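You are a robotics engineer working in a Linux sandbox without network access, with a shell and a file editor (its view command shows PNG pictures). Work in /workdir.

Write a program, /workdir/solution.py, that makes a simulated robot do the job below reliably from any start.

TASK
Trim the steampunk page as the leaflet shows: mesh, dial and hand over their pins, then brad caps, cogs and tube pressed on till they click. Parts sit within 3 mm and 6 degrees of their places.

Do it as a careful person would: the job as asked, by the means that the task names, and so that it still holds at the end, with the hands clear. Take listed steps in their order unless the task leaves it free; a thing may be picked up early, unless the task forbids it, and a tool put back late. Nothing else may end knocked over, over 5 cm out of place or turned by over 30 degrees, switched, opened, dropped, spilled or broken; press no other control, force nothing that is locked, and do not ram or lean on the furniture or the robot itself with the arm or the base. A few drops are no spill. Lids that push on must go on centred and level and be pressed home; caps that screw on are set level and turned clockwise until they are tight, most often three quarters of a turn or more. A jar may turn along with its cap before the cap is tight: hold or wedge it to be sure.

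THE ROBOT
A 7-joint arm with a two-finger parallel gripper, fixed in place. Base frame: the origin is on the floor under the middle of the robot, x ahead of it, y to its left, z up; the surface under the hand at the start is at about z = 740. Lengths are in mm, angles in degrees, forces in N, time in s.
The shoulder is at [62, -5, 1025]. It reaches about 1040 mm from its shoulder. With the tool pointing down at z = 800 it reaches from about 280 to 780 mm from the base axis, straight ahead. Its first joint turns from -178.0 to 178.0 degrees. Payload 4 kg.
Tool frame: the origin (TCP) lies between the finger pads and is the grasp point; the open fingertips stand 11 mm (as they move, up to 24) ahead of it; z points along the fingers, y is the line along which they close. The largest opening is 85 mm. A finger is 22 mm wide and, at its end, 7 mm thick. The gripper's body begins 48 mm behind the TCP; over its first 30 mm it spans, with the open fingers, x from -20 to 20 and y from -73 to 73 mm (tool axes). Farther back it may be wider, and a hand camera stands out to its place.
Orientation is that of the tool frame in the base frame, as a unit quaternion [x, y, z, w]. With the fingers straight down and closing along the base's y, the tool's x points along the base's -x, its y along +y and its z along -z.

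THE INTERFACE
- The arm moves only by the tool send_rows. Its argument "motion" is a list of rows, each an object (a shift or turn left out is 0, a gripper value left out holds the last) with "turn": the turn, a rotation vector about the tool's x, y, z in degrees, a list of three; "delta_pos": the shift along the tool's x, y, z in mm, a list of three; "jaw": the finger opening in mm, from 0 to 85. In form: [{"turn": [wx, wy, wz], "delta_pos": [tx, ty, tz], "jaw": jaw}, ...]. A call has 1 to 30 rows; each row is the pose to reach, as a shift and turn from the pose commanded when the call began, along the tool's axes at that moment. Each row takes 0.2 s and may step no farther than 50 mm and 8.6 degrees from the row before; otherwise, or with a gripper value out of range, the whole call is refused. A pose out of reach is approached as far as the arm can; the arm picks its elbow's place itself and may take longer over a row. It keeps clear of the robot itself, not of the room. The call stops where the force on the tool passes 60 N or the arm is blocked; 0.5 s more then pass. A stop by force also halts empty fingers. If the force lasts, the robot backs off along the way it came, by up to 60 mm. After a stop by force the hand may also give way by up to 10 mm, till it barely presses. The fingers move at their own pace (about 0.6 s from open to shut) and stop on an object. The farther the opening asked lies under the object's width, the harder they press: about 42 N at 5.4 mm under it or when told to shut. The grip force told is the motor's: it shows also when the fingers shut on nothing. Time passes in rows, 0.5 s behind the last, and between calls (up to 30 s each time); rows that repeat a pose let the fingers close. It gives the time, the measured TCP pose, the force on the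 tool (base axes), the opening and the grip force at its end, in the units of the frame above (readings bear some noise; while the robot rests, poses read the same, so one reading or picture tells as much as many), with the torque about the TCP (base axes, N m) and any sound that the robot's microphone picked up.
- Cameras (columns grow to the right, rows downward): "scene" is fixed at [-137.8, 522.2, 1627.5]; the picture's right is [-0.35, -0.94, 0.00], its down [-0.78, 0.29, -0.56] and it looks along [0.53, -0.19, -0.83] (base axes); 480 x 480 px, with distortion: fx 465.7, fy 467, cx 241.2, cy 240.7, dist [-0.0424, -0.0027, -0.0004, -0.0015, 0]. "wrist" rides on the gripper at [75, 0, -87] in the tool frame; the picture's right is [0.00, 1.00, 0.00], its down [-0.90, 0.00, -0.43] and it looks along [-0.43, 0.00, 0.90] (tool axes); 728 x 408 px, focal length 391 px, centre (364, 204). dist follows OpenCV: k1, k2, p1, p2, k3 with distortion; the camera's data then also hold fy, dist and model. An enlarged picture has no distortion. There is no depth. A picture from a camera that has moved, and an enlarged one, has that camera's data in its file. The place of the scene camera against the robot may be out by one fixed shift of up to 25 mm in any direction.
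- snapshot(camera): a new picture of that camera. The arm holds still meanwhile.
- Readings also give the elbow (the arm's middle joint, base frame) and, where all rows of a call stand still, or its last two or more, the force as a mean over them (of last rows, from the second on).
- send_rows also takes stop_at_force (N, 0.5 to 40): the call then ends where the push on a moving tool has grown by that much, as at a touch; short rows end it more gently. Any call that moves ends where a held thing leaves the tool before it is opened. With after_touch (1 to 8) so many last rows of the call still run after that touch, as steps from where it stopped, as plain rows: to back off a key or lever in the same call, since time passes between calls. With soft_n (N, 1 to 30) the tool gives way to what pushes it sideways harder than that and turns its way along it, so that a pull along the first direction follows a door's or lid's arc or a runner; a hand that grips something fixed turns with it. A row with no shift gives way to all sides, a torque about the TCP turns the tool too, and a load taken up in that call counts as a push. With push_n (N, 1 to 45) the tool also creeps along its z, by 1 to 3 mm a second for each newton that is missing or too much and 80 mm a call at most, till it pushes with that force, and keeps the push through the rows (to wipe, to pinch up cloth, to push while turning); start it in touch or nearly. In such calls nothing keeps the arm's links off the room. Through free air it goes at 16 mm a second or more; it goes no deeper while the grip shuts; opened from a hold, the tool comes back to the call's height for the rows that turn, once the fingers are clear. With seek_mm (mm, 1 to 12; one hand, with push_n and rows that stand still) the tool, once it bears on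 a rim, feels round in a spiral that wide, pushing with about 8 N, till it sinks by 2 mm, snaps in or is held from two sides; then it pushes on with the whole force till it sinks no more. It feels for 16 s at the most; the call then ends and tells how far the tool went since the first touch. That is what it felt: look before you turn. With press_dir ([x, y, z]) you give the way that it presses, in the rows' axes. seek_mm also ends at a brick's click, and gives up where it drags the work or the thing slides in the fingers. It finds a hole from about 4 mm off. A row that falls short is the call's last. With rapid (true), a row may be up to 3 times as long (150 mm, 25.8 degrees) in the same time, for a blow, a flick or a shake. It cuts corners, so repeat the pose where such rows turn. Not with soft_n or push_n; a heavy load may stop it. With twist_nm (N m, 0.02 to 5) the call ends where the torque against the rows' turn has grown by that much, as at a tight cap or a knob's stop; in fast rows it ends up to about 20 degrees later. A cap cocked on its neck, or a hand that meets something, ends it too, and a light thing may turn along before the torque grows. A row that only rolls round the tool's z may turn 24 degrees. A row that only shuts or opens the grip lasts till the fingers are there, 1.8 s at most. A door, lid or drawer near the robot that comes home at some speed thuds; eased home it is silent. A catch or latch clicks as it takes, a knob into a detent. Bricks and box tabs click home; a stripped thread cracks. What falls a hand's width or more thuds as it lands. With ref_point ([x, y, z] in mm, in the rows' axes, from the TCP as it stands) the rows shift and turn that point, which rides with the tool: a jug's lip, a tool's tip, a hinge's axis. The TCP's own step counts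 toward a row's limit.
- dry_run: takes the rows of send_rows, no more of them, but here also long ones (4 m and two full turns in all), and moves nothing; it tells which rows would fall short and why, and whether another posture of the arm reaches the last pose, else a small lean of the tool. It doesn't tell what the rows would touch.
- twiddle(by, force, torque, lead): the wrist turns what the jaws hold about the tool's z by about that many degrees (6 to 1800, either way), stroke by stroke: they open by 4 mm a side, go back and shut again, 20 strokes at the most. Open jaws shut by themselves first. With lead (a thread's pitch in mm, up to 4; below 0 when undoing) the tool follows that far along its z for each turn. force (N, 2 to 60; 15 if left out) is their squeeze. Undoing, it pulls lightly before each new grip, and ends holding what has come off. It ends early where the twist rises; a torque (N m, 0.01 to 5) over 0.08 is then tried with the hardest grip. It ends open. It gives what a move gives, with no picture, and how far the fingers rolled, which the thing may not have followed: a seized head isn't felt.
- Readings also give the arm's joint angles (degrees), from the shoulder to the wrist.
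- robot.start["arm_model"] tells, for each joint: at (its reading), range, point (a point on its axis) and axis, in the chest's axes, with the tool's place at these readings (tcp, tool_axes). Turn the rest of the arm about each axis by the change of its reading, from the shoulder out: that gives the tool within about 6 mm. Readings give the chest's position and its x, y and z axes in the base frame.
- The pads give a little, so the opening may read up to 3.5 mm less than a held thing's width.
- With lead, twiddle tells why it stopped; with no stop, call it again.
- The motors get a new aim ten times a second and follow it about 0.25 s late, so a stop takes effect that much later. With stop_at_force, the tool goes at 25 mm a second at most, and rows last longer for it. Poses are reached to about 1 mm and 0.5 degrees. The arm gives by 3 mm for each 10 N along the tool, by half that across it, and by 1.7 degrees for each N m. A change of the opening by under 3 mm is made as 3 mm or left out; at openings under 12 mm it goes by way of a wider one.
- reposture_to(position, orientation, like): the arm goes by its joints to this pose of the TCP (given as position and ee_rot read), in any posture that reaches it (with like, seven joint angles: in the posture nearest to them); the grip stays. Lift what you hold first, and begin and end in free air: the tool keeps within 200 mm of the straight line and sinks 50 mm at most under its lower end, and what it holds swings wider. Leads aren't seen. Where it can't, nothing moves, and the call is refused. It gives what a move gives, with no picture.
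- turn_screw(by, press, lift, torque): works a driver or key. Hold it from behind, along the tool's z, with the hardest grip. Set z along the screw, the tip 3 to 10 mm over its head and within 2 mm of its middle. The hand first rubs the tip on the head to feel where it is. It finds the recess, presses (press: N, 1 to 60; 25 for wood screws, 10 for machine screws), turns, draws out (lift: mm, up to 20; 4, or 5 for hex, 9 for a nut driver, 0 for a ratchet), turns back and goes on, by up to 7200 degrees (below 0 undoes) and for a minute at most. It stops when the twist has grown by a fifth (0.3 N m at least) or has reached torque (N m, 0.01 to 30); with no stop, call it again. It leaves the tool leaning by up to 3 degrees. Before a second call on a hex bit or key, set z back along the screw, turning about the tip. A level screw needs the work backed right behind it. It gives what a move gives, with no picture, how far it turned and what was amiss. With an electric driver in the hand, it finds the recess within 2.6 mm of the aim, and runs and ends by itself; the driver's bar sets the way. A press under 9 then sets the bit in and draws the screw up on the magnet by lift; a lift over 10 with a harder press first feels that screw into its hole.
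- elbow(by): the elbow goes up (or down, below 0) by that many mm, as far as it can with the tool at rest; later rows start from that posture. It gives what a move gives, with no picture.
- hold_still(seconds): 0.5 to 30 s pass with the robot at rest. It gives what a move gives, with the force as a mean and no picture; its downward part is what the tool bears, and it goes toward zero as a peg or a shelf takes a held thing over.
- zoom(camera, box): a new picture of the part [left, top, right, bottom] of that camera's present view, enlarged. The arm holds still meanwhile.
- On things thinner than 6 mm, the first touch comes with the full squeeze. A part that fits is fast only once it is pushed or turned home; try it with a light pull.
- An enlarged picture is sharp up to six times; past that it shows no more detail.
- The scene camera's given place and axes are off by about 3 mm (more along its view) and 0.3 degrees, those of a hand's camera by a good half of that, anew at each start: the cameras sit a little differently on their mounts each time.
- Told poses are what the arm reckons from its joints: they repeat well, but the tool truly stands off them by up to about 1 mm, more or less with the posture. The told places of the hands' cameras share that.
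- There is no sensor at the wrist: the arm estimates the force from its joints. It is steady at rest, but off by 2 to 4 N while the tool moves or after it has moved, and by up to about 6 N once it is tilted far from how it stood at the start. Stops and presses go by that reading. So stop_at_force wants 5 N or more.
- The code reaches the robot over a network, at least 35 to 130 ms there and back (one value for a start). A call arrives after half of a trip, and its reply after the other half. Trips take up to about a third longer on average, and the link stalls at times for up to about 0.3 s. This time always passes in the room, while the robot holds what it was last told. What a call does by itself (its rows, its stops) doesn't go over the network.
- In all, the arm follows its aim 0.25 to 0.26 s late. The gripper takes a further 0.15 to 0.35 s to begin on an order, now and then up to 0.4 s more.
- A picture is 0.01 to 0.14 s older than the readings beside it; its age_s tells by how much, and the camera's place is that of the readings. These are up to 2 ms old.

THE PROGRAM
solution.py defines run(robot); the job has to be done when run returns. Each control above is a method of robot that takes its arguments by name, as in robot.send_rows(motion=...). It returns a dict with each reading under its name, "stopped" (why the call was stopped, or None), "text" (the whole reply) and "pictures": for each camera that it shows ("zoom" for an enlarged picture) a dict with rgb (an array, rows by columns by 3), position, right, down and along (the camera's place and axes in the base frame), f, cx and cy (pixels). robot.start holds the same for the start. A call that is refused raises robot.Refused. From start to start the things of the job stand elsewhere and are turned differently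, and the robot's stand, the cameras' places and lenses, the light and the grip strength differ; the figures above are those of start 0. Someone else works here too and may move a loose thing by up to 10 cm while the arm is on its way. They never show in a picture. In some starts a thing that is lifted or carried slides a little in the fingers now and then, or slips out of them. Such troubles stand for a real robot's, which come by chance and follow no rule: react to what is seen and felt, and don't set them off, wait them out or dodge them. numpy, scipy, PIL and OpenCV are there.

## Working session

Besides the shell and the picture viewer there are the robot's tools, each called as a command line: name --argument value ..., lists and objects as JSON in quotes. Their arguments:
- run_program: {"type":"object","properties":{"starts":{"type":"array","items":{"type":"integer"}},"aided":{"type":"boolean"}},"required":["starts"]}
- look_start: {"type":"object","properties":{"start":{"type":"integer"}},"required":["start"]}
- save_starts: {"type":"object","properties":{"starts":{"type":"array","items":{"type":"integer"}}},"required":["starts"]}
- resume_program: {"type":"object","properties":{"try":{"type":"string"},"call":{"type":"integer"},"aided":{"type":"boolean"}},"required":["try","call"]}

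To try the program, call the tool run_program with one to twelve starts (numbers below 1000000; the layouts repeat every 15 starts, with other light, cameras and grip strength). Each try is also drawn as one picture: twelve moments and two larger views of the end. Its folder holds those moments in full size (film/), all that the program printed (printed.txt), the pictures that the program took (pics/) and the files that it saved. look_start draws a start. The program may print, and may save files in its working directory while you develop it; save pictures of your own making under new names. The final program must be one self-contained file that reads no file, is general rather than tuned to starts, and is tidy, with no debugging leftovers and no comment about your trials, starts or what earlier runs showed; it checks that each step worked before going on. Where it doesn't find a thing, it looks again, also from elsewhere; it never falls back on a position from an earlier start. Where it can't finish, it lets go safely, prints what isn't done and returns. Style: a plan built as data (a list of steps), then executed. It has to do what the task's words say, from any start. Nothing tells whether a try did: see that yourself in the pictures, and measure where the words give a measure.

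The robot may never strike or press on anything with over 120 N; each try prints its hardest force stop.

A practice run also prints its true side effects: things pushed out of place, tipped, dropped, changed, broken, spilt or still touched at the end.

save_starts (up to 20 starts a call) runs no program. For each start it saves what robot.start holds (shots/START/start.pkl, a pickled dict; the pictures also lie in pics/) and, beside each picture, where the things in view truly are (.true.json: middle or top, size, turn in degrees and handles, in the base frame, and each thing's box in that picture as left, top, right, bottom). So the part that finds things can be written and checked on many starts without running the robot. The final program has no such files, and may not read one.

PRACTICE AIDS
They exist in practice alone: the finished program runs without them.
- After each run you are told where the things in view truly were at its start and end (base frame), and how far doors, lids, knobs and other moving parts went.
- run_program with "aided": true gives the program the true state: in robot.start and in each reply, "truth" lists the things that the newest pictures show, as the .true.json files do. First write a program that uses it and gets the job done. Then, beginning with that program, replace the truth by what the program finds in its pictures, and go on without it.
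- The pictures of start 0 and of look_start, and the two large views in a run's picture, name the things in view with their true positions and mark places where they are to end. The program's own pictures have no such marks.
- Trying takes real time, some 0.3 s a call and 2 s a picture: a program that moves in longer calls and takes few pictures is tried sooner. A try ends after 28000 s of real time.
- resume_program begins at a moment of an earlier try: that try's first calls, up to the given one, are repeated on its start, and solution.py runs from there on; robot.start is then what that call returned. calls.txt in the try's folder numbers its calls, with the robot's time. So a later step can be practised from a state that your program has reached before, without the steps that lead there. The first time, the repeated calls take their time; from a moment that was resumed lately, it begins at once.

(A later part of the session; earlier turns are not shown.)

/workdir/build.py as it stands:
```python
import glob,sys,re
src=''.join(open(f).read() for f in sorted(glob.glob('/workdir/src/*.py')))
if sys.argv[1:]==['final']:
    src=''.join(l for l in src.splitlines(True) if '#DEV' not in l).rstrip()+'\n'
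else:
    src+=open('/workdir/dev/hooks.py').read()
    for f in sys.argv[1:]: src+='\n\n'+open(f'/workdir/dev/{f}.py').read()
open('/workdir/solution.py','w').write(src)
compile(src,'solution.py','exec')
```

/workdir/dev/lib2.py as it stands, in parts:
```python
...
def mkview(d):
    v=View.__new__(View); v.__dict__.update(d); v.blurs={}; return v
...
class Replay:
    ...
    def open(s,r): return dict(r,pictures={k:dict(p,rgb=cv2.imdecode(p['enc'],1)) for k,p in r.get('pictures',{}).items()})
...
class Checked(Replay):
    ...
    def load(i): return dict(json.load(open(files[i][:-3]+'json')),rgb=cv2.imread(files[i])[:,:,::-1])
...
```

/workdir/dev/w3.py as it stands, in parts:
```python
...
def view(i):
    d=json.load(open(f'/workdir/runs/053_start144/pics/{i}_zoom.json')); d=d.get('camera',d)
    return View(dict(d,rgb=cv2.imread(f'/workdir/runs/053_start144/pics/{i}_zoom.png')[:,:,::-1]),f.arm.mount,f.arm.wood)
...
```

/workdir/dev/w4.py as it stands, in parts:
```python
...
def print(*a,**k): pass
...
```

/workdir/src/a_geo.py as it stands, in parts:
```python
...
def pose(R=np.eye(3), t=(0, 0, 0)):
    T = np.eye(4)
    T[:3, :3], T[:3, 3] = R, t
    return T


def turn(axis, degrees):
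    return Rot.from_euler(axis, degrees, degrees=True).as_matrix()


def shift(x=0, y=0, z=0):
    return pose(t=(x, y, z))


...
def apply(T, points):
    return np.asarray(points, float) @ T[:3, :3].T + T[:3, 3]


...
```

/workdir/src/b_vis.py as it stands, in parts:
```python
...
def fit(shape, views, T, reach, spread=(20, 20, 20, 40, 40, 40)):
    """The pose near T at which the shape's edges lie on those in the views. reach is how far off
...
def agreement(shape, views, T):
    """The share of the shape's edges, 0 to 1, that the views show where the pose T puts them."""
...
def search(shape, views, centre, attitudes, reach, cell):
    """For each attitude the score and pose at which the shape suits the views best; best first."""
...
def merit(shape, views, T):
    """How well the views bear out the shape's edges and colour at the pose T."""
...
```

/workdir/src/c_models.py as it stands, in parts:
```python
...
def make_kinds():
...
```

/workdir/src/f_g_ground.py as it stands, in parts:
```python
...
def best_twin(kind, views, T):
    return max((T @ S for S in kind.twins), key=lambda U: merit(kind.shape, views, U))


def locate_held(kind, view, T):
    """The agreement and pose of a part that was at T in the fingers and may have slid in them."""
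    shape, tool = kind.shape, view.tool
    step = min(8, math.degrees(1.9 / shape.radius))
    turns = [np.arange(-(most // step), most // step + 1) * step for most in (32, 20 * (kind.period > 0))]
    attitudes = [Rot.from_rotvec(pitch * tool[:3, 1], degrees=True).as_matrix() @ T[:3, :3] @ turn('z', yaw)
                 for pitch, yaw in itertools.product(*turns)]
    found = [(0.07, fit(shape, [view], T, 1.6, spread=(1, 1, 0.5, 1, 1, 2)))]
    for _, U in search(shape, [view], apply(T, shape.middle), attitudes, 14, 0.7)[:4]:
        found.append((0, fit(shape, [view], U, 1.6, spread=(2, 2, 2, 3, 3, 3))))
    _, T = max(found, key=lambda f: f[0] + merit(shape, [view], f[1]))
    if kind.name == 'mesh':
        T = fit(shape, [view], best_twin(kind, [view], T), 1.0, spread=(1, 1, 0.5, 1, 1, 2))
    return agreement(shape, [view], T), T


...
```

```bash
cd /workdir; cat src/c_models.py src/d_kin.py src/e_arm.py
```

```text
# ---------------------------------------------------------------- the kit

def page_shape():
    s = Shape(1.5).line(box(187, 251), 0, -1)
    s.radius = 125
    for centre, angle, nx, ny in (((-53.5, 97.45), -4, 6, 4), ((-8.5, -19.5), 7, 5, 4), ((-18.5, -100.5), -3, 7, 4)):
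        s.line(spin(box(9 * nx + 1.6, 9 * ny + 1.6), angle, centre), 0, 1)
        for i in range(nx):
            for j in range(ny):
                s.line(spin(box(7.4, 7.4, (9 * i - 4.5 * (nx - 1), 9 * j - 4.5 * (ny - 1))), angle, centre), 0, -1)
    for centre, teeth, tip, root in (((50, -70), 18, 26, 22.6), ((16.4, -36.4), 13, 19, 15.6), ((44.7, -16.6), 9, 13, 10.5)):
        s.line(gear(teeth, tip, root) + centre, 0, 1)
    for centre, teeth, tip, root in (((6.5, 107.5), 10, 14, 11.3), ((74.5, 20.5), 10, 13, 10.5),
                                     ((-71.5, -46.5), 12, 16, 12.8)):
        for side in (-1, 1):
            s.line(gear(teeth, tip + 0.3 * side, root + 0.3 * side, -0.26, 0.3 * side) + centre, 0, side)
    return s


def knob(s, foot, top):
    profile = [(6.8, foot), (6.8, top - 2.6), (4, top - .75), (0, top)]
    return s.lathe(profile, [(6.8, foot + .25), (6.9, top - 4.65), (6.65, top - 2.45)])


def cog_shape(teeth, tip, root, spokes=0, inner=0, outer=0, width=0):
    return knob(Shape(0.8).plate([gear(teeth, tip, root)] + windows(spokes, inner, outer, width), 0, 3), 3, 14).fill()


def cap_shape():
    return knob(Shape(0.6).line(circle(2.9), 0).line(circle(4), 11.25), 0, 12).fill().paint('grey', 3, 7, 2.5)


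def hand_shape():
    arrow = np.array([(5, -2.2), (16, -1.25), (16, -3.65), (24.1, 0), (16, 3.65), (16, 1.25), (5, 2.2)])
    s = Shape(0.6).plate([arrow], 0, 2)
    return s.lathe([(6.2, 0), (6.2, 7.5), (5.7, 8)], [(6.2, 0), (6.2, 7.5), (2.55, 8)], 2.5).fill().paint('red', 0, 4)


def dial_shape():
    s = Shape(1.0).lathe([(27.5, 0), (27.5, 7), (26.5, 7.7)], [(27.5, 0), (27.5, 7)], 2.5)
    s.line(circle(24.6), 7.7, -1).line(circle(2.5), 7.7, 1).line(circle(23.05), 7.7, 1).line(circle(22.65), 7.7, -1)
    for k in range(12):
        s.line(spin(box(8.45, 1.3, (18.6, 0)), 30 * k), 7.7, 1)
    return s.plate([circle(5.9, (0, 36)), circle(2.6, (0, 36))], 0, 4.5).plate([box(4, 4, (0, 28.8))], 0, 4.5).fill()


def mesh_shape():
    holes = [box(6.6, 6.6, (9 * i, 9 * j), 1.6) for i in range(-2, 3) for j in range(-4, 5)]
    s = Shape(2.0).plate([box(47.4, 83.5)] + holes, 0, 2.4).fill()
    border = [(x, y) for x in np.linspace(-20, 20, 12) for y in (-40.5, 40.5)]
    border += [(x, y) for x in (-22.5, 22.5) for y in range(-35, 36, 10)]
    s.colour, s.spots = 'tan', at_height(border, 2.4)
    return s


def tube_shape():
    half = [(6.5, 21.6), (6.8, 21.6), (6.8, 28.5), (6.3, 29)]
    s = Shape(0.8).lathe([(r, -z) for r, z in half[::-1]] + half, [(6.55, -28.75), (6.8, -21.6), (6.8, 21.6), (6.55, 28.75)])
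    return s.fill().paint('teal', -21, 21)


def spins(step, stop=360):
    return [pose(turn('z', a)) for a in np.arange(0, stop - 1e-6, step)]


@dataclass
class Pinch:
    """A way to take a part: its width there, frames on it, tool poses in each frame and how poor each hold is."""
    width: float
    frames: np.ndarray
    holds: np.ndarray
    costs: np.ndarray


def pinch_across(width, frames, contact, length):
    """The fingers close along x of each frame, on points of contact that stand for that length."""
    tip, centre = fingertip(width), contact.mean(0)
    across = np.array([[0, 1, 0], [1, 0, 0], [0, 0, -1.]])
    holds, costs = [], []
    sides, depths = (0, -3.5, 3.5, -7, 7, -10, 10, -11.3, 11.3), np.arange(-2, 9.1, 0.7)
    for pitch in range(0, 360, 10):
        R = turn('x', pitch) @ across
        for side, depth in itertools.product(sides, depths):
            x, _, z = ((contact - centre) @ frames[0][:3, :3] @ R + (side, 0, -depth)).T
            covered = length * np.clip(np.minimum(11 - np.abs(x), -z) / 2.5, 0, 1).mean()
            if covered > 1.2:
                holds.append(pose(R, -R @ (side, 0, tip - depth)))
                costs.append(4 / covered + 0.03 * abs(side))
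    return Pinch(width, np.array([pose(F[:3, :3], centre) for F in frames]), np.array(holds), np.array(costs))


def barrel(width, z0, z1):
    return pinch_across(width, spins(10), np.c_[np.zeros((16, 2)), np.linspace(z0, z1, 16)], z1 - z0)


def faces(width, radius, z, length):
    disc = np.vstack([polar(r * radius, np.arange(0, 360, 30)) for r in (0.6, 0.9)])
    return pinch_across(width, [pose(turn('y', 90)), pose(turn('y', -90))], at_height(disc, z), length)


def edges(width, pitches=(0, 20, -20, 30, -30), depths=(0.6, 1.8, 2.9)):
    """A thin plate by its long edges. With no room under it, only the corners of tilted pads catch it."""
    holds, costs = [], []
    for yaw, y, pitch, depth in itertools.product((90, 270), range(-33, 34, 11), pitches, depths):
        if pitch or depth > 1:
            R = down(yaw, pitch)
            holds.append(pose(R, (0, y, -depth) - R @ (-11 * np.sign(R[2, 0].round(3)), 0, fingertip(width))))
            costs.append(2.5 + abs(y) / 50 - depth / 2)
    return Pinch(width, np.array([pose()]), np.array(holds), np.array(costs))


@dataclass(eq=False)
class Kind:
    name: str
    shape: Shape
    count: int
    period: float  # the turn about z after which it looks the same; 0 if it is round
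    lean: float  # how far it can tilt where it rests on an edge
    sign: tuple  # what gives it away in a survey: which map, over what radius, how full
    pinches: list
    twins: list = (np.eye(4),)  # poses in which it looks nearly the same
    tumbled: list = ()  # other ways in which it can lie
    topples: list = ((20, 0.5),)  # tilts at which it may be let go, and their costs
    doubles: list = ()  # kinds that may be mistaken for it, and by how much they then match better
    lies: bool = False  # its z axis is level when it rests
    squeeze: float = 6.0  # how far under its width the fingers are told to close
    thin: bool = False  # the fingertips have to touch what it lies on

    def __post_init__(self):
        self.same = spins(self.period or 10)
        if self.lies:
            self.same += [pose(turn('x', 180)) @ S for S in self.same]
        self.rest = turn('y', 90) if self.lies else np.eye(3)
        self.points = self.shape.marks[:, :3]
        self.field = max(60, 2.3 * self.shape.radius + 20)

    def attitudes(self, rest, lean, slack=1.9):
        """The ways it may lie like that, tilted by up to lean, so close together that its rim moves by slack."""
        step = min(15, math.degrees(slack / self.shape.radius))
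        full = self.period if abs(rest[2, 2]) > 0.5 else 180 if self.lies else 360
        yaws = np.linspace(0, full, max(1, math.ceil(full / step)), endpoint=False)
        grid = np.arange(-(lean // (1.8 * step)), lean // (1.8 * step) + 1) * 1.8 * step
        tilts = [(a, b, 0) for a in grid for b in grid if math.hypot(a, b) <= lean + 1]
        return [R @ turn('z', yaw) @ rest for R in Rot.from_rotvec(tilts, degrees=True).as_matrix() for yaw in yaws]

    def releases(self, R):
        """Yields attitudes, with costs, in which to let it go so that it comes to lie better than at R.
        When steeply tilted it has to land on its hub, or there is no telling which way it falls."""
        yield self.rest, 0
        for (tilt, cost), side in itertools.product(self.topples, range(0, 360, 20)):
            U = turn('z', -side) @ turn('x', tilt) @ turn('z', side) @ self.rest
            foot = self.points[(self.points @ U[2]).argmin()]
            if tilt < 40 or tilt < max(50, slant(R[:, 2]) - 35) and norm(foot[:2]) < 8:
                yield U, cost

    def nearest(self, T, like):
        """Of the poses in which it looks as at T, the one that is turned least from like."""
        T = max((T @ S for S in self.same), key=lambda U: np.trace(U[:3, :3].T @ like[:3, :3]))
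        return T if self.period else pose(swing(like[:3, 2], T[:3, 2]) @ like[:3, :3], T[:3, 3])

    def upright(self, R):
        """The nearest attitude in which it rests on a flat top."""
        axis = unit(R[:, 2] * (1, 1, 0)) if self.lies else np.array([0, 0, 1.])
        return swing(R[:, 2], axis) @ R


def make_kinds():
    side, over = turn('x', 90), turn('x', 180)
    steps = [shift(x, y) for x in (-9, 0, 9) for y in (-9, 0, 9)]
    return {k.name: k for k in (
        Kind('mesh', mesh_shape(), 1, 180, 24, ('busy', 26, 0.85), [edges(50)], steps, squeeze=4.5, thin=True),
        Kind('dial', dial_shape(), 1, 360, 24, ('busy', 26, 0.6), [barrel(55, 0.3, 7)], spins(30)),
        Kind('large cog', cog_shape(18, 27, 23.55, 6, 8, 19.65, 3.3), 1, 60, 30, ('busy', 26, 0.75),
             [barrel(13.6, 3, 11.3)], spins(20, 60)),
        Kind('middle cog', cog_shape(13, 20, 16.55, 5, 8, 13.6, 2.6), 1, 360, 42, ('busy', 19, 0.75),
             [barrel(13.6, 3, 11.3)], spins(360 / 13)),
        Kind('tube', tube_shape(), 1, 0, 28, ('teal', 22, 0.2),
             [barrel(13, -20, 20), faces(58, 6.3, 0, 7)], lies=True),
        Kind('small cog', cog_shape(9, 14, 11.25).paint('dark', 0, 3), 1, 40, 55, ('dark', 11, 0.4),
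             [barrel(13.6, 3, 11.3)], doubles=[('cap', 0.2)]),
        Kind('hand', hand_shape(), 1, 360, 45, ('red', 12, 0.12), [barrel(12.4, 0.3, 7.5)],
             tumbled=[side @ turn('z', roll) for roll in (-9, 22, 67, 113, 158, 189)] + [over],
             topples=[(20, 0.4), (35, 0.8), (46, 1.4), (90, 3), (105, 3.5)]),
        Kind('cap', cap_shape(), 3, 0, 45, ('grey', 6, 0.3), [barrel(13.6, 0.3, 9.3), faces(12, 1.5, 6, 3)],
             tumbled=[side, over], topples=[(20, 0.4), (33, 0.9), (90, 3), (115, 3.5)],
             doubles=[(size + ' cog', -0.2) for size in ('small', 'middle', 'large')]))}


@dataclass(eq=False)
class Thing:
    kind: Kind
    T: np.ndarray
    placed: bool = False
    clicked: bool = False
    tried: tuple = ()  # tool poses from which taking it failed
    pushed: tuple = ()  # places from which it has been pushed

    @property
    def middle(self):
        return apply(self.T, self.kind.shape.middle)


# ---------------------------------------------------------------- moving

class Kinematics:
    """The arm's geometry: where the tool is for given joints, and good joints for a pose."""

    def __init__(self, start):
        m = start['arm_model']
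        axes, origin = np.array(start['chest axes'], float).T, np.array(start['chest position'], float)
        self.q0 = np.radians(m['at'])
        self.limit = np.radians(m['range'])
        self.point = np.array(m['point']) @ axes.T + origin
        self.axis = np.array(m['axis']) @ axes.T
        self.axis /= norm(self.axis, axis=1)[:, None]
        self.tool = pose(Rot.from_quat(start['ee_rot']).as_matrix(), start['position'])

    def forward(self, q):
        """Tool pose, and the points and axes of the joints."""
        turns = Rot.from_rotvec(self.axis * (q - self.q0)[:, None]).as_matrix()
        R, t = np.eye(3), np.zeros(3)
        points, axes = np.empty((7, 3)), np.empty((7, 3))
        for i in range(7):
            points[i], axes[i] = R @ self.point[i] + t, R @ self.axis[i]
            R = R @ turns[i]
            t = points[i] - R @ self.point[i]
        return pose(R, t) @ self.tool, points, axes

    def solve(self, T, q, tidy=0.0):
        """Joints near q for the pose T, or None. tidy pulls the elbow upright."""
        lo, hi = self.limit[:, 0] + np.radians(4), self.limit[:, 1] - np.radians(4)
        lo[3] += np.radians(4)
        q = np.clip(q, lo, hi)
        for k in range(40):
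            now, points, axes = self.forward(q)
            err = np.r_[(T[:3, 3] - now[:3, 3]) / 400, Rot.from_matrix(T[:3, :3] @ now[:3, :3].T).as_rotvec()]
            if np.abs(err).max() < 1e-3 and (k > 6 or not tidy):
                return q
            J = np.vstack([np.cross(axes, now[:3, 3] - points).T / 400, axes.T])
            pull = np.zeros(7)
            pull[2] = -tidy * q[2] * (k < 6)
            for _ in range(2):
                step = pull + J.T @ np.linalg.solve(J @ J.T + 1e-4 * np.eye(6), err - J @ pull)
                stuck = ((q <= lo) & (step < 0)) | ((q >= hi) & (step > 0))
                if not stuck.any():
                    break
                J[:, stuck], pull[stuck] = 0, 0
            q = np.clip(q + step * min(1, 0.5 / (np.abs(step).max() + 1e-9)), lo, hi)
        return None

    def within(self, tools):
        """Whether the arm is long enough for these tool poses."""
        wrists = tools[:, :3, 3] - tools[:, :3, 2] * norm(self.tool[:3, 3] - self.point[5])
        joints = self.point[[1, 3, 5]]
        return norm(wrists - joints[0], axis=1) < 0.993 * norm(np.diff(joints, axis=0), axis=1).sum()

    def posture(self, T):
        """The elbow-up joints for the pose T, or None."""
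        wrist = T[:3, 3] - T[:3, 2] * norm(self.tool[:3, 3] - self.point[5]) - self.point[0]
        q = np.radians([np.degrees(np.arctan2(wrist[1], wrist[0])), 35, 0, 85, 0, 60, 0])
        now = self.forward(q)[0]
        best = None
        rel = now[:3, :3].T @ T[:3, :3]
        roll = np.arctan2(rel[1, 0] - rel[0, 1], rel[0, 0] + rel[1, 1]) * np.sign(self.axis[6] @ self.tool[:3, 2])
        for r in [roll] + ([-np.sign(roll) * 3.0] if abs(roll) > 2.2 else []):
            q[6] = r
            found = self.solve(T, q.copy(), tidy=1.0)
            if found is not None and (best is None or self.strain(found) < self.strain(best)):
                best = found
        return best

    def strain(self, q):
        """How awkward a posture is: elbow swung out, joints near their ends."""
        room = np.degrees(np.minimum(q - self.limit[:, 0], self.limit[:, 1] - q))
        return abs(np.degrees(q[2])) / 30 + np.sum(np.maximum(0, 1 - room / 25) ** 2) * 2


def fingertip(width):
    """How far the fingertips stand ahead of the TCP at this opening."""
    return math.sqrt(57.5 ** 2 - (width / 2 - 5.5) ** 2) - 33.4


def finger_boxes(width, wider=0.0):
    """Pad, backing and link of both fingers as (low, high) corners in the tool frame."""
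    y, z = width / 2, fingertip(width)
    right = [((-11, y, z - 38), (11, y + 7.5 + wider, z)), ((-9, y, z - 45), (9, y + 14 + wider, z - 9)),
             ((-18, y + 2, z - 62), (18, y + 34, z - 36))]
    return right + [((a[0], -b[1], a[2]), (b[0], -a[1], b[2])) for a, b in right]


BODY = np.vstack([skin(low, high, 20) for low, high in (
    ((-20, -73, -110), (20, 73, -48)), ((55, -16, -125), (105, 16, -80)), ((-62, -18, -130), (-30, 18, -85)),
    ((-48, -48, -300), (48, 48, -95)), ((40, -48, -175), (100, 48, -145)))])


def hand_points(width, opening=None):
    """Points on the hand, for fingers that move between the two openings."""
    boxes = finger_boxes(width, 0 if opening is None else (opening - width) / 2)
    points = np.vstack([skin(low, high, (3.7, 6, 18)[k % 3]) for k, (low, high) in enumerate(boxes)])
    keep = (points[:, 2] > fingertip(width) - 16) | (np.abs(points[:, 0]) > 17)
    return np.vstack([points[keep], BODY])


YIELD = 0.4  # mm that the arm gives for each newton
SPLAY = 0.00055  # it gives outwards too: by this share for each mm of reach


class Arm:
    """The robot's controls in terms of poses in the base frame."""

    def __init__(self, robot):
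        self.robot, self.kin = robot, Kinematics(robot.start)
        self.clicks = 0  # snaps heard, less pops
        self.note(robot.start)
        self.lens = View(robot.start['pictures']['wrist'])
        self.camera = inv(self.T) @ self.lens.told
        self.mount, self.wood = np.eye(4), self.lens.wood

    def note(self, reply, aim=None, settle=0.0):
        """Takes in a reply. Rows count from the commanded pose, so that is kept as aim."""
        self.reply = reply
        self.T = pose(Rot.from_quat(reply['ee_rot']).as_matrix(), reply['position'])
        self.q = np.radians(reply['joint angles'])
        self.width = reply['gripper_width']
        if aim is None or reply['stopped'] or self.misses(aim, 2.5):
            self.aim = self.T
        else:
            self.aim = aim @ nudge(settle * offset(aim, self.T))
        heard = str(reply.get('heard', ''))
        self.clicks += heard.count('snap') + heard.count('click') - heard.count('pop')
        if reply['stopped'] or heard: print('      !', (reply['stopped'] or '')[:60], heard, reply['contact_force'])  #DEV
        return reply['stopped']

    def follow(self, path, jaw=None, **options):
        """Goes through the poses. Returns why it stopped, or None."""
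        for first in range(0, len(path), 30):
            steps = [offset(self.aim, T) for T in path[first:first + 30]]
            rows = [dict(delta_pos=x[:3].tolist(), turn=x[3:].tolist()) for x in steps]
            if jaw is not None:
                rows = [dict(row, jaw=float(jaw)) for row in rows]
            last = path[first + len(rows) - 1]
            stopped = self.note(self.robot.send_rows(motion=rows, **options), last, 0.25 * (norm(steps[-1]) > 10))
            if stopped or self.misses(last, 15):
                return stopped
        return None

    def line(self, goal, step=40, jaw=None, **options):
        return self.follow(between(self.aim, goal, step) + [goal], jaw, **options)

    def creep(self, goals):
        """Goes to the goals in turn, slowly over the last stretch, and stops at a touch."""
        path = [T for A, B in zip([self.aim] + goals, goals) for T in between(A, B, 1 if B is goals[-1] else 4)]
        return self.follow(path, stop_at_force=7)

    def jaws(self, width):
        self.follow([self.aim] * 3, min(85, width))

    def push(self, force, side=(0, 0, 0)):
        """Bears straight down with that force; side is a shift across it."""
        way = -unit(np.r_[SPLAY * self.T[:2, 3], 1])
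        self.follow([shift(*side) @ self.aim] * 6, push_n=min(force, 45), press_dir=(way @ self.aim[:3, :3]).tolist())
        if force > 45:
            self.follow([shift(*way * (force - 45) * YIELD) @ self.aim] * 4)

    def gripping(self):
        return self.reply['grasp_force'] > 4 and self.width > 3

    def misses(self, goal, mm):
        x = offset(self.T, goal)
        return max(norm(x[:3]), norm(x[3:])) > mm

    def reposture(self, goal, q):
        try:
            self.note(self.robot.reposture_to(position=goal[:3, 3].tolist(), like=np.degrees(q).tolist(),
                                              orientation=Rot.from_matrix(goal[:3, :3]).as_quat().tolist()), goal)
        except self.robot.Refused as refusal:
            raise Trouble('the arm cannot get there') from refusal

    def cramped(self):
        """Whether the upper arm stands so steep and so far round that it nears the robot's own body."""
        return abs(self.q[0]) > math.radians(86) and self.q[1] < math.radians(36)

    def make_room(self):
        """Swings the elbow towards the front; the tool keeps its place."""
        with contextlib.suppress(Trouble):
            self.reposture(self.aim, self.q - np.sign(self.q[0]) * np.radians([20, 0, 25, 0, 0, 0, 0]))

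    def snap(self, point=None, field=None):
        """A hand camera picture; with field, enlarged to that many mm of height round the point."""
        if field is None:
            pic = self.robot.snapshot(camera='wrist')['pictures']['wrist']
        else:
            self.lens.T = self.T @ self.camera @ self.mount
            half = self.lens.size / 2 * np.clip(field * self.lens.scale(point) / self.lens.size[1], 1 / 6, 1)
            middle = np.clip(self.lens.project(point), half, self.lens.size - half)
            pic = self.robot.zoom(camera='wrist', box=np.r_[middle - half, middle + half].tolist())['pictures']['zoom']
        view = View(pic, self.mount, self.wood)
        view.tool, view.gap = self.T, self.width
        for low, high in finger_boxes(self.width):
            view.hide(apply(self.T, skin(np.subtract(low, 1), np.add(high, 1), 100)))
        return view
```

```bash
cd /workdir; cat dev/w18.py; echo ------; cat dev/w20.py; ls dev | tail -40
```

```text
import sys
src=sys.argv[1]
exec(open('/workdir/dev/lib2.py').read().replace("/workdir/src/","/workdir/%s/"%src))
import re
K=make_kinds()
# held parts: every zoom with the fingers shut, started from the true pose with some error
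for name in sys.argv[2:]:
    m=re.search(r'calibrated \[(.*?)\] \[(.*?)\] \[(.*?)\]',open(f'/workdir/runs/{name}/log.txt').read())
    x,p,e=[np.array(g.split(),float) for g in m.groups()]; mount=nudge(x); page=pose(Rot.from_euler('xyz',e,degrees=True).as_matrix(),p)
    st,log=tape(name); zs=[i for i,(n,k,r) in enumerate(log) if n=='zoom' and isinstance(r,dict)]
    views=[View(pic(log[i][2]),mount) for i in zs[:5]]
    bare=apply(page,[(x,y,BOARD) for x in np.r_[-300:-110:10,120:310:10] for y in range(-140,141,10)])
    wood=np.median(np.vstack([v.sample(v.project(bare))[v.shows(v.project(bare))] for v in views]),0)
    for i in zs:
        r=[r for n,k,r in log[:i] if isinstance(r,dict) and 'gripper_width' in r][-1]
        if r['gripper_width']>70: continue
        tool=pose(Rot.from_quat(r['ee_rot']).as_matrix(),r['position']); w=r['gripper_width']
        L=[t for t in log[i][2]['truth'] if kname(t['name']) and 'board' not in t['name']]
        t=min(L,key=lambda t:norm(t['centre']-apply(tool,(0,0,25))))
        k=K[kname(t['name'])]
        if not k.shape.colour or (t.get('tilt') or 0)>8 and not k.lies: continue
        v=View(pic(log[i][2]),mount,wood); v.tool,v.gap=tool,w
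        for low,high in finger_boxes(w): v.hide(apply(tool,skin(np.subtract(low,1),np.add(high,1),100)))
        R=turn('z',t['yaw'])@k.rest; T=pose(R,t['centre']-R@k.shape.middle); out=[]
        for d in (0,4,-7):
            s,U=locate_held(k,v,shift(*tool[:3,0]*d)@T); out.append('%.2f %.1f'%(s,norm(U[:3,3]-T[:3,3])))
        print(name[-3:],i,k.name,*out,sep=' | ')
------
exec(open('/workdir/dev/lib2.py').read())
K=make_kinds(); H=[h for h in pickle.load(open('/workdir/dev/held.pkl','rb')) if h[2]=='cap']; out=[]
for name,i,kn,d,T,tool in H[:8]:
    v=mkview(d); k=K[kn]; T=locate_held(k,v,T)[1]
    P=shift(*tool[:3,0]*4)@T; s,U=locate_held(k,v,P)
    c=v.project(apply(T,k.shape.middle)); rgb=v.rgb.copy(); rgb[v.blocked>0]=rgb[v.blocked>0]//2+np.uint8([0,0,100])
    im=cv2.resize(cv2.getRectSubPix(rgb,(300,300),tuple(map(float,c))),None,fx=1.6,fy=1.6,interpolation=cv2.INTER_CUBIC)
    for X,col in ((T,(0,255,0)),(U,(255,0,0))):
        for p in v.outline(k.shape,X)[1]: cv2.circle(im,tuple(((p-c+150)*1.6).astype(int).tolist()),1,col,-1)
    out.append(im)
    f=search(k.shape,[v],apply(P,k.shape.middle),[T[:3,:3]],14,.7)[0]; print(name,i,'%.2f'%s,'right attitude: %.2f'%f[0],norm(v.project(f[1][:3,3])-v.project(T[:3,3])).round(),(inv(tool)@T)[:3,3].round(1))
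cv2.imwrite('/tmp/w20.png',np.vstack([np.hstack(out[i:i+4]) for i in range(0,8,4)])[:,:,::-1])
v1.pkl
v1.py
v1_016_start39.pkl
v2.py
v3.py
v4.py
v5.py
v6.py
vis.py
w1.py
w10.py
w11.py
w12.py
w13.py
w14.py
w15.py
w16.py
w17.py
w18.py
w19.py
w2.py
w20.py
w3.py
w4.py
w5.py
w6.py
w7.py
w8.py
w9.py
x1.py
x10.py
x11.py
x2.py
x3.py
x4.py
x5.py
x6.py
x7.py
x8.py
x9.py
```

```bash
cd /workdir; cat > dev/w21.py <<'EOF'
exec(open('/workdir/dev/lib2.py').read())
import time
K=make_kinds(); H=pickle.load(open('/workdir/dev/held.pkl','rb'))
def locate_held2(kind, view, T):
    shape, tool = kind.shape, view.tool
    step = min(8, math.degrees(1.9 / shape.radius))
    turns = [np.arange(-(most // step), most // step + 1) * step for most in (32, 20 * (kind.period > 0))]
    attitudes = [Rot.from_rotvec(pitch * tool[:3, 1], degrees=True).as_matrix() @ T[:3, :3] @ turn('z', yaw)
                 for pitch, yaw in itertools.product(*turns)]
    found = [(0.07, fit(shape, [view], T, 1.6, spread=(1, 1, 0.5, 1, 1, 2)))]
    starts = [U for _, U in search(shape, [view], apply(T, shape.middle), attitudes, 14, 0.7)[:4]]
    starts += [shift(*slid * tool[:3, 0]) @ T for slid in (-7.5, -5, -2.5, 2.5, 5, 7.5)]
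    found += [(0, fit(shape, [view], U, 1.6, spread=(2, 2, 2, 3, 3, 3))) for U in starts]
    _, T = max(found, key=lambda f: f[0] + merit(shape, [view], f[1]))
    if kind.name == 'mesh':
        T = fit(shape, [view], best_twin(kind, [view], T), 1.0, spread=(1, 1, 0.5, 1, 1, 2))
    return agreement(shape, [view], T), T
res={}
for name,i,kn,d,T,tool in H:
    v=mkview(d); k=K[kn]; T=locate_held(k,v,T)[1]
    for dx,dz,rot in ((0,0,0),(4,0,0),(-7,0,0),(0,-3,0),(3,-2,0),(-3,2,12),(0,0,-20)):
        P=shift(*tool[:3,0]*dx+tool[:3,2]*dz)@T
        c=apply(P,k.shape.middle); P=shift(*c)@pose(Rot.from_rotvec(rot*tool[:3,1],degrees=True).as_matrix())@shift(*-c)@P
        e=[]
        for f in (locate_held,locate_held2):
            s,U=f(k,v,P); e.append(norm(apply(U,k.shape.middle)-apply(T,k.shape.middle)))
        res.setdefault((kn,dx,dz,rot),[]).append(e)
for key,e in sorted(res.items()):
    e=np.array(e); print(key,len(e),(e>1.2).sum(0),np.median(e,0).round(2))
EOF
OMP_NUM_THREADS=1 timeout 570 python dev/w21.py
```

```text
('cap', -7, 0, 0) 26 [23  4] [6.76 0.57]
('cap', -3, 2, 12) 26 [24 24] [3.17 2.75]
('cap', 0, -3, 0) 26 [22  6] [7.09 0.61]
('cap', 0, 0, -20) 26 [5 9] [0.33 0.54]
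('cap', 0, 0, 0) 26 [0 2] [0.29 0.3 ]
('cap', 3, -2, 0) 26 [21  3] [3.43 0.39]
('cap', 4, 0, 0) 26 [21  3] [6.78 0.61]
('dial', -7, 0, 0) 9 [0 0] [0.03 0.03]
('dial', -3, 2, 12) 9 [0 0] [0.06 0.06]
('dial', 0, -3, 0) 9 [0 0] [0.05 0.05]
('dial', 0, 0, -20) 9 [0 0] [0.03 0.03]
('dial', 0, 0, 0) 9 [0 0] [0.03 0.03]
('dial', 3, -2, 0) 9 [0 0] [0.03 0.03]
('dial', 4, 0, 0) 9 [0 0] [0.03 0.03]
('hand', -7, 0, 0) 8 [5 5] [1.76 1.85]
('hand', -3, 2, 12) 8 [6 6] [2.38 2.38]
('hand', 0, -3, 0) 8 [1 1] [0.79 0.81]
('hand', 0, 0, -20) 8 [5 5] [1.71 1.71]
('hand', 0, 0, 0) 8 [1 1] [0.14 0.14]
('hand', 3, -2, 0) 8 [2 2] [0.49 0.32]
('hand', 4, 0, 0) 8 [5 5] [1.69 1.59]
('large cog', -7, 0, 0) 8 [0 0] [0.07 0.07]
('large cog', -3, 2, 12) 8 [0 0] [0.08 0.08]
('large cog', 0, -3, 0) 8 [5 0] [1.93 0.04]
('large cog', 0, 0, -20) 8 [0 0] [0.06 0.06]
('large cog', 0, 0, 0) 8 [0 0] [0.05 0.05]
('large cog', 3, -2, 0) 8 [2 0] [0.11 0.06]
('large cog', 4, 0, 0) 8 [0 0] [0.07 0.07]
('mesh', -7, 0, 0) 9 [0 1] [0.01 0.01]
('mesh', -3, 2, 12) 9 [0 0] [0.01 0.01]
('mesh', 0, -3, 0) 9 [0 1] [0.01 0.01]
('mesh', 0, 0, -20) 9 [0 0] [0.01 0.01]
('mesh', 0, 0, 0) 9 [1 1] [0.01 0.01]
('mesh', 3, -2, 0) 9 [0 1] [0.01 0.01]
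('mesh', 4, 0, 0) 9 [0 1] [0.   0.01]
('middle cog', -7, 0, 0) 8 [0 0] [0.24 0.16]
('middle cog', -3, 2, 12) 8 [4 4] [1.27 1.27]
('middle cog', 0, -3, 0) 8 [4 1] [1.35 0.29]
('middle cog', 0, 0, -20) 8 [0 0] [0.18 0.18]
('middle cog', 0, 0, 0) 8 [0 0] [0.08 0.08]
('middle cog', 3, -2, 0) 8 [0 1] [0.23 0.23]
('middle cog', 4, 0, 0) 8 [1 1] [0.25 0.25]
('small cog', -7, 0, 0) 8 [6 5] [1.37 1.48]
('small cog', -3, 2, 12) 8 [8 7] [1.74 1.74]
('small cog', 0, -3, 0) 8 [8 8] [3.21 3.74]
('small cog', 0, 0, -20) 8 [1 1] [0.71 0.71]
('small cog', 0, 0, 0) 8 [0 0] [0.13 0.13]
('small cog', 3, -2, 0) 8 [6 2] [3.1  0.54]
('small cog', 4, 0, 0) 8 [4 7] [1.   1.48]
('tube', -7, 0, 0) 8 [3 2] [0.71 0.52]
('tube', -3, 2, 12) 8 [4 4] [1.12 1.12]
('tube', 0, -3, 0) 8 [8 8] [2.87 2.77]
('tube', 0, 0, -20) 8 [2 2] [0.34 0.34]
('tube', 0, 0, 0) 8 [1 1] [0.11 0.11]
('tube', 3, -2, 0) 8 [7 4] [2.66 1.32]
('tube', 4, 0, 0) 8 [3 1] [0.96 0.21]
```

```bash
cd /workdir; cat > dev/w22.py <<'EOF'
exec(open('/workdir/dev/lib2.py').read())
import time
K=make_kinds(); H=[h for h in pickle.load(open('/workdir/dev/held.pkl','rb')) if h[2]=='cap']
def cands(kind, view, T):
    shape, tool = kind.shape, view.tool
    step = min(8, math.degrees(1.9 / shape.radius))
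    turns = [np.arange(-(most // step), most // step + 1) * step for most in (32, 20 * (kind.period > 0))]
    attitudes = [Rot.from_rotvec(pitch * tool[:3, 1], degrees=True).as_matrix() @ T[:3, :3] @ turn('z', yaw)
                 for pitch, yaw in itertools.product(*turns)]
    found = [(0, fit(shape, [view], T, 1.6, spread=(1, 1, 0.5, 1, 1, 2)))]
    found += [(1,fit(shape, [view], U, 1.6, spread=(2, 2, 2, 3, 3, 3))) for _, U in search(shape, [view], apply(T, shape.middle), attitudes, 14, 0.7)[:4]]
    starts = [shift(*slid * tool[:3, 0]) @ T for slid in (-7.5, -5, -2.5, 2.5, 5, 7.5)]
    found += [(2, fit(shape, [view], U, 1.6, spread=(2, 2, 2, 3, 3, 3))) for U in starts]
    found += [(3, fit(shape, [view], U, 1.6, spread=(1, 1, .5, 1, 1, 2))) for U in starts]
    return [(g,merit(shape,[view],U),U) for g,U in found]
res={}
for name,i,kn,d,T,tool in H:
    v=mkview(d); k=K[kn]; T=locate_held(k,v,T)[1]
    for dx,dz,rot in ((0,0,0),(1,0,0),(4,0,0),(-7,0,0),(0,-3,0),(3,-2,0),(-3,2,12),(0,0,-20)):
        P=shift(*tool[:3,0]*dx+tool[:3,2]*dz)@T
        c=apply(P,k.shape.middle); P=shift(*c)@pose(Rot.from_rotvec(rot*tool[:3,1],degrees=True).as_matrix())@shift(*-c)@P
        C=cands(k,v,P); e=[]
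        for b in ((.07,0,-9,-9),(.07,0,0,-9),(.07,0,-.05,-9),(.07,0,-.1,-9),(.07,0,-9,0),(.07,0,-9,-.05),(.12,0,-9,0)):
            U=max(C,key=lambda c:b[c[0]]+c[1])[2]; e.append(norm((apply(U,k.shape.middle)-apply(T,k.shape.middle))[:2]))
        res.setdefault((kn,dx,dz,rot),[]).append(e)
for key,e in sorted(res.items()):
    e=np.array(e); print(key,len(e),(e>0.8).sum(0),np.median(e,0).round(2))
EOF
OMP_NUM_THREADS=1 timeout 570 python dev/w22.py
```

```text
('cap', -7, 0, 0) 26 [23  4  5  7  4  6  6] [6.74 0.33 0.35 0.36 0.15 0.16 0.16]
('cap', -3, 2, 12) 26 [24 19 21 23 19 22 22] [2.33 1.78 2.28 2.32 1.78 2.29 2.26]
('cap', 0, -3, 0) 26 [18  4  4  7 20 20 19] [6.46 0.33 0.33 0.45 2.17 2.34 2.13]
('cap', 0, 0, -20) 26 [5 9 5 5 7 5 3] [0.3  0.34 0.3  0.3  0.32 0.3  0.26]
('cap', 0, 0, 0) 26 [0 2 2 2 2 2 2] [0.16 0.18 0.18 0.18 0.18 0.18 0.18]
('cap', 1, 0, 0) 26 [1 3 3 3 3 3 3] [0.13 0.13 0.13 0.13 0.13 0.13 0.13]
('cap', 3, -2, 0) 26 [21  3  4  5 21 20 21] [2.89 0.22 0.24 0.24 1.09 1.13 1.11]
('cap', 4, 0, 0) 26 [21  4  4  6  2  2  2] [6.76 0.34 0.34 0.38 0.24 0.24 0.24]
```

```bash
cd /workdir; python - <<'EOF'
s=open('dev/w22.py').read()
s=s[:s.index('res={}')]+'''
for name,i,kn,d,T,tool in H:
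    v=mkview(d); k=K[kn]
    C=cands(k,v,T)
    print(name,i,[ (g,round(m,2),(inv(tool)@U)[:3,3].__sub__((inv(tool)@T)[:3,3]).round(1).tolist()) for g in (0,1,2) for _,m,U in [max([c for c in C if c[0]==g],key=lambda c:c[1])]])
'''
open('dev/w23.py','w').write(s)
EOF
OMP_NUM_THREADS=1 timeout 570 python dev/w23.py
```

```text
058_start170 395 [(0, np.float64(0.36), [-0.2, -0.3, -0.0]), (1, np.float64(0.86), [-0.9, 1.6, 1.6]), (2, np.float64(0.31), [-2.2, -0.5, 0.6])]
058_start170 462 [(0, np.float64(0.78), [-0.3, -1.0, 0.2]), (1, np.float64(0.31), [-12.7, -1.2, -0.4]), (2, np.float64(0.36), [-7.5, -1.0, 0.3])]
058_start170 524 [(0, np.float64(0.48), [-0.1, -0.7, 0.2]), (1, np.float64(0.16), [-4.1, -2.7, 0.0]), (2, np.float64(0.23), [-4.9, -0.3, 0.1])]
058_start5 310 [(0, np.float64(0.77), [-1.1, 0.1, 0.2]), (1, np.float64(0.55), [-8.5, 0.2, -0.5]), (2, np.float64(0.77), [-2.0, 0.3, 1.4])]
058_start5 379 [(0, np.float64(0.8), [-1.3, -0.2, 0.5]), (1, np.float64(0.45), [-5.8, -2.8, -0.3]), (2, np.float64(0.44), [-2.5, -0.3, 0.3])]
058_start5 439 [(0, np.float64(0.57), [0.1, -1.3, 0.3]), (1, np.float64(0.42), [-11.1, -1.4, -1.7]), (2, np.float64(0.33), [-7.4, -1.0, -0.3])]
058_start2 245 [(0, np.float64(0.72), [0.4, 0.3, -0.0]), (1, np.float64(0.3), [-3.5, -1.7, 2.6]), (2, np.float64(0.43), [-2.4, 0.4, 0.1])]
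058_start2 311 [(0, np.float64(0.57), [-0.4, -0.3, 0.2]), (1, np.float64(0.39), [-11.4, -1.0, 0.2]), (2, np.float64(0.36), [-2.4, -0.2, 0.6])]
058_start2 373 [(0, np.float64(0.82), [-0.5, -0.1, 0.5]), (1, np.float64(0.81), [-0.7, -0.1, 0.8]), (2, np.float64(0.52), [-3.1, -0.5, 1.5])]
058_start11 268 [(0, np.float64(0.48), [0.2, 0.7, 0.6]), (1, np.float64(0.35), [-11.8, 1.1, -0.5]), (2, np.float64(0.25), [1.7, 0.2, 0.4])]
058_start11 337 [(0, np.float64(0.66), [-1.0, -0.2, 0.1]), (1, np.float64(0.4), [-11.0, -2.7, -0.9]), (2, np.float64(0.25), [2.7, -0.2, 0.4])]
058_start11 437 [(0, np.float64(0.53), [-0.4, 0.3, 0.2]), (1, np.float64(0.34), [-11.7, 0.8, 0.5]), (2, np.float64(0.19), [-2.7, 0.7, 1.2])]
058_start13 268 [(0, np.float64(0.75), [-0.2, -0.7, 0.8]), (1, np.float64(0.74), [-0.6, -0.8, 1.5]), (2, np.float64(0.45), [2.1, -0.2, -0.2])]
058_start13 333 [(0, np.float64(0.65), [-0.1, 0.3, 0.3]), (1, np.float64(0.33), [-12.3, -0.2, -0.1]), (2, np.float64(0.43), [1.3, -0.3, 0.1])]
058_start13 442 [(0, np.float64(0.58), [-1.0, 0.1, 0.2]), (1, np.float64(0.25), [-12.7, 0.3, 0.1]), (2, np.float64(0.25), [-5.2, 0.2, -0.3])]
058_start9 294 [(0, np.float64(0.63), [0.6, -0.7, 0.5]), (1, np.float64(0.28), [-15.6, -0.6, -0.3]), (2, np.float64(0.44), [2.3, -0.2, -0.8])]
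058_start9 402 [(0, np.float64(0.44), [-0.5, -1.2, 0.0]), (1, np.float64(0.37), [-7.9, -1.3, 0.4]), (2, np.float64(0.31), [-7.6, -0.5, -0.2])]
055_start125 160 [(0, np.float64(0.64), [-0.7, 1.0, 0.0]), (1, np.float64(0.38), [-15.3, 0.9, -0.4]), (2, np.float64(0.3), [4.6, 0.6, 0.3])]
055_start125 201 [(0, np.float64(0.4), [0.1, -0.4, 0.0]), (1, np.float64(0.26), [-19.2, 6.3, -0.7]), (2, np.float64(0.72), [-1.8, -0.7, 0.8])]
055_start125 261 [(0, np.float64(0.54), [-0.8, 0.9, 0.4]), (1, np.float64(0.46), [-12.2, 0.4, -0.1]), (2, np.float64(0.36), [-7.7, 0.0, -0.1])]
055_start144 210 [(0, np.float64(0.46), [0.6, 0.2, 0.4]), (1, np.float64(0.38), [-10.5, -0.4, 0.3]), (2, np.float64(0.33), [-7.7, -0.6, -0.1])]
055_start144 249 [(0, np.float64(0.5), [-0.5, -0.0, -0.1]), (1, np.float64(0.38), [-2.0, -2.9, 0.2]), (2, np.float64(0.84), [-1.7, -0.4, -0.2])]
055_start144 324 [(0, np.float64(0.87), [-0.4, -1.0, 0.4]), (1, np.float64(0.87), [-0.5, -1.0, 0.6]), (2, np.float64(0.53), [-1.7, -0.8, 0.3])]
055_start148 151 [(0, np.float64(0.59), [-0.2, -0.5, 0.5]), (1, np.float64(0.36), [-14.3, -0.1, -0.1]), (2, np.float64(0.32), [1.6, -0.2, -0.1])]
055_start148 191 [(0, np.float64(0.66), [0.5, 0.0, 0.7]), (1, np.float64(0.27), [-16.1, 2.7, -0.4]), (2, np.float64(0.34), [2.3, -0.0, 0.3])]
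055_start148 264 [(0, np.float64(0.75), [-0.4, -0.3, 0.4]), (1, np.float64(0.76), [-0.7, -0.3, 0.9]), (2, np.float64(0.49), [1.9, 0.1, -0.6])]
```

```bash
cd /workdir; python - <<'EOF'
p='src/f_g_ground.py'; s=open(p).read()
old="""    for _, U in search(shape, [view], apply(T, shape.middle), attitudes, 14, 0.7)[:4]:
        found.append((0, fit(shape, [view], U, 1.6, spread=(2, 2, 2, 3, 3, 3))))
"""
new="""    starts = [(0, U) for _, U in search(shape, [view], apply(T, shape.middle), attitudes, 14, 0.7)[:4]]
    starts += [(-0.05, shift(*slid * tool[:3, 0]) @ T) for slid in (-7.5, -5, -2.5, 2.5, 5, 7.5)]
    found += [(bonus, fit(shape, [view], U, 1.6, spread=(2, 2, 2, 3, 3, 3))) for bonus, U in starts]
"""
assert old in s
open(p,'w').write(s.replace(old,new))
EOF
python build.py x3 main; cat dev/x3.py; cat dev/main.py | head -40
```

```text
_put_on, _follow, _dropped = Fitter.put_on, Arm.follow, set()
def put_on(self, place, grip):
    rng = np.random.default_rng(int(abs(self.page[0, 3] * 1000)) + len(_log))
    if place not in _dropped:
        _dropped.add(place); self.arm.drop = rng.uniform(0.05, 0.9)
    return _put_on(self, place, grip)
def follow(self, path, jaw=None, **o):
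    if getattr(self, 'drop', None) and len(path) > 3 and norm(path[-1][:2, 3] - self.aim[:2, 3]) > 15:
        path = path[:30]; k = max(0, int(self.drop * (len(path) - 2)) - 2); self.drop = None
        rows = [dict(delta_pos=x[:3].tolist(), turn=x[3:].tolist()) for x in (offset(self.aim, T) for T in path)]
        for r in rows[k:]: r['jaw'] = self.width + 4
        print('DROP row', k, 'of', len(rows))
        return self.note(self.robot.send_rows(motion=rows), path[-1])
    return _follow(self, path, jaw, **o)
Fitter.put_on, Arm.follow = put_on, follow
_run = run
def run(robot):
    robot = Tape(robot)
    try:
        _run(robot)
    except Exception:
        traceback.print_exc(); print(traceback.format_exc())
    robot.save()
```

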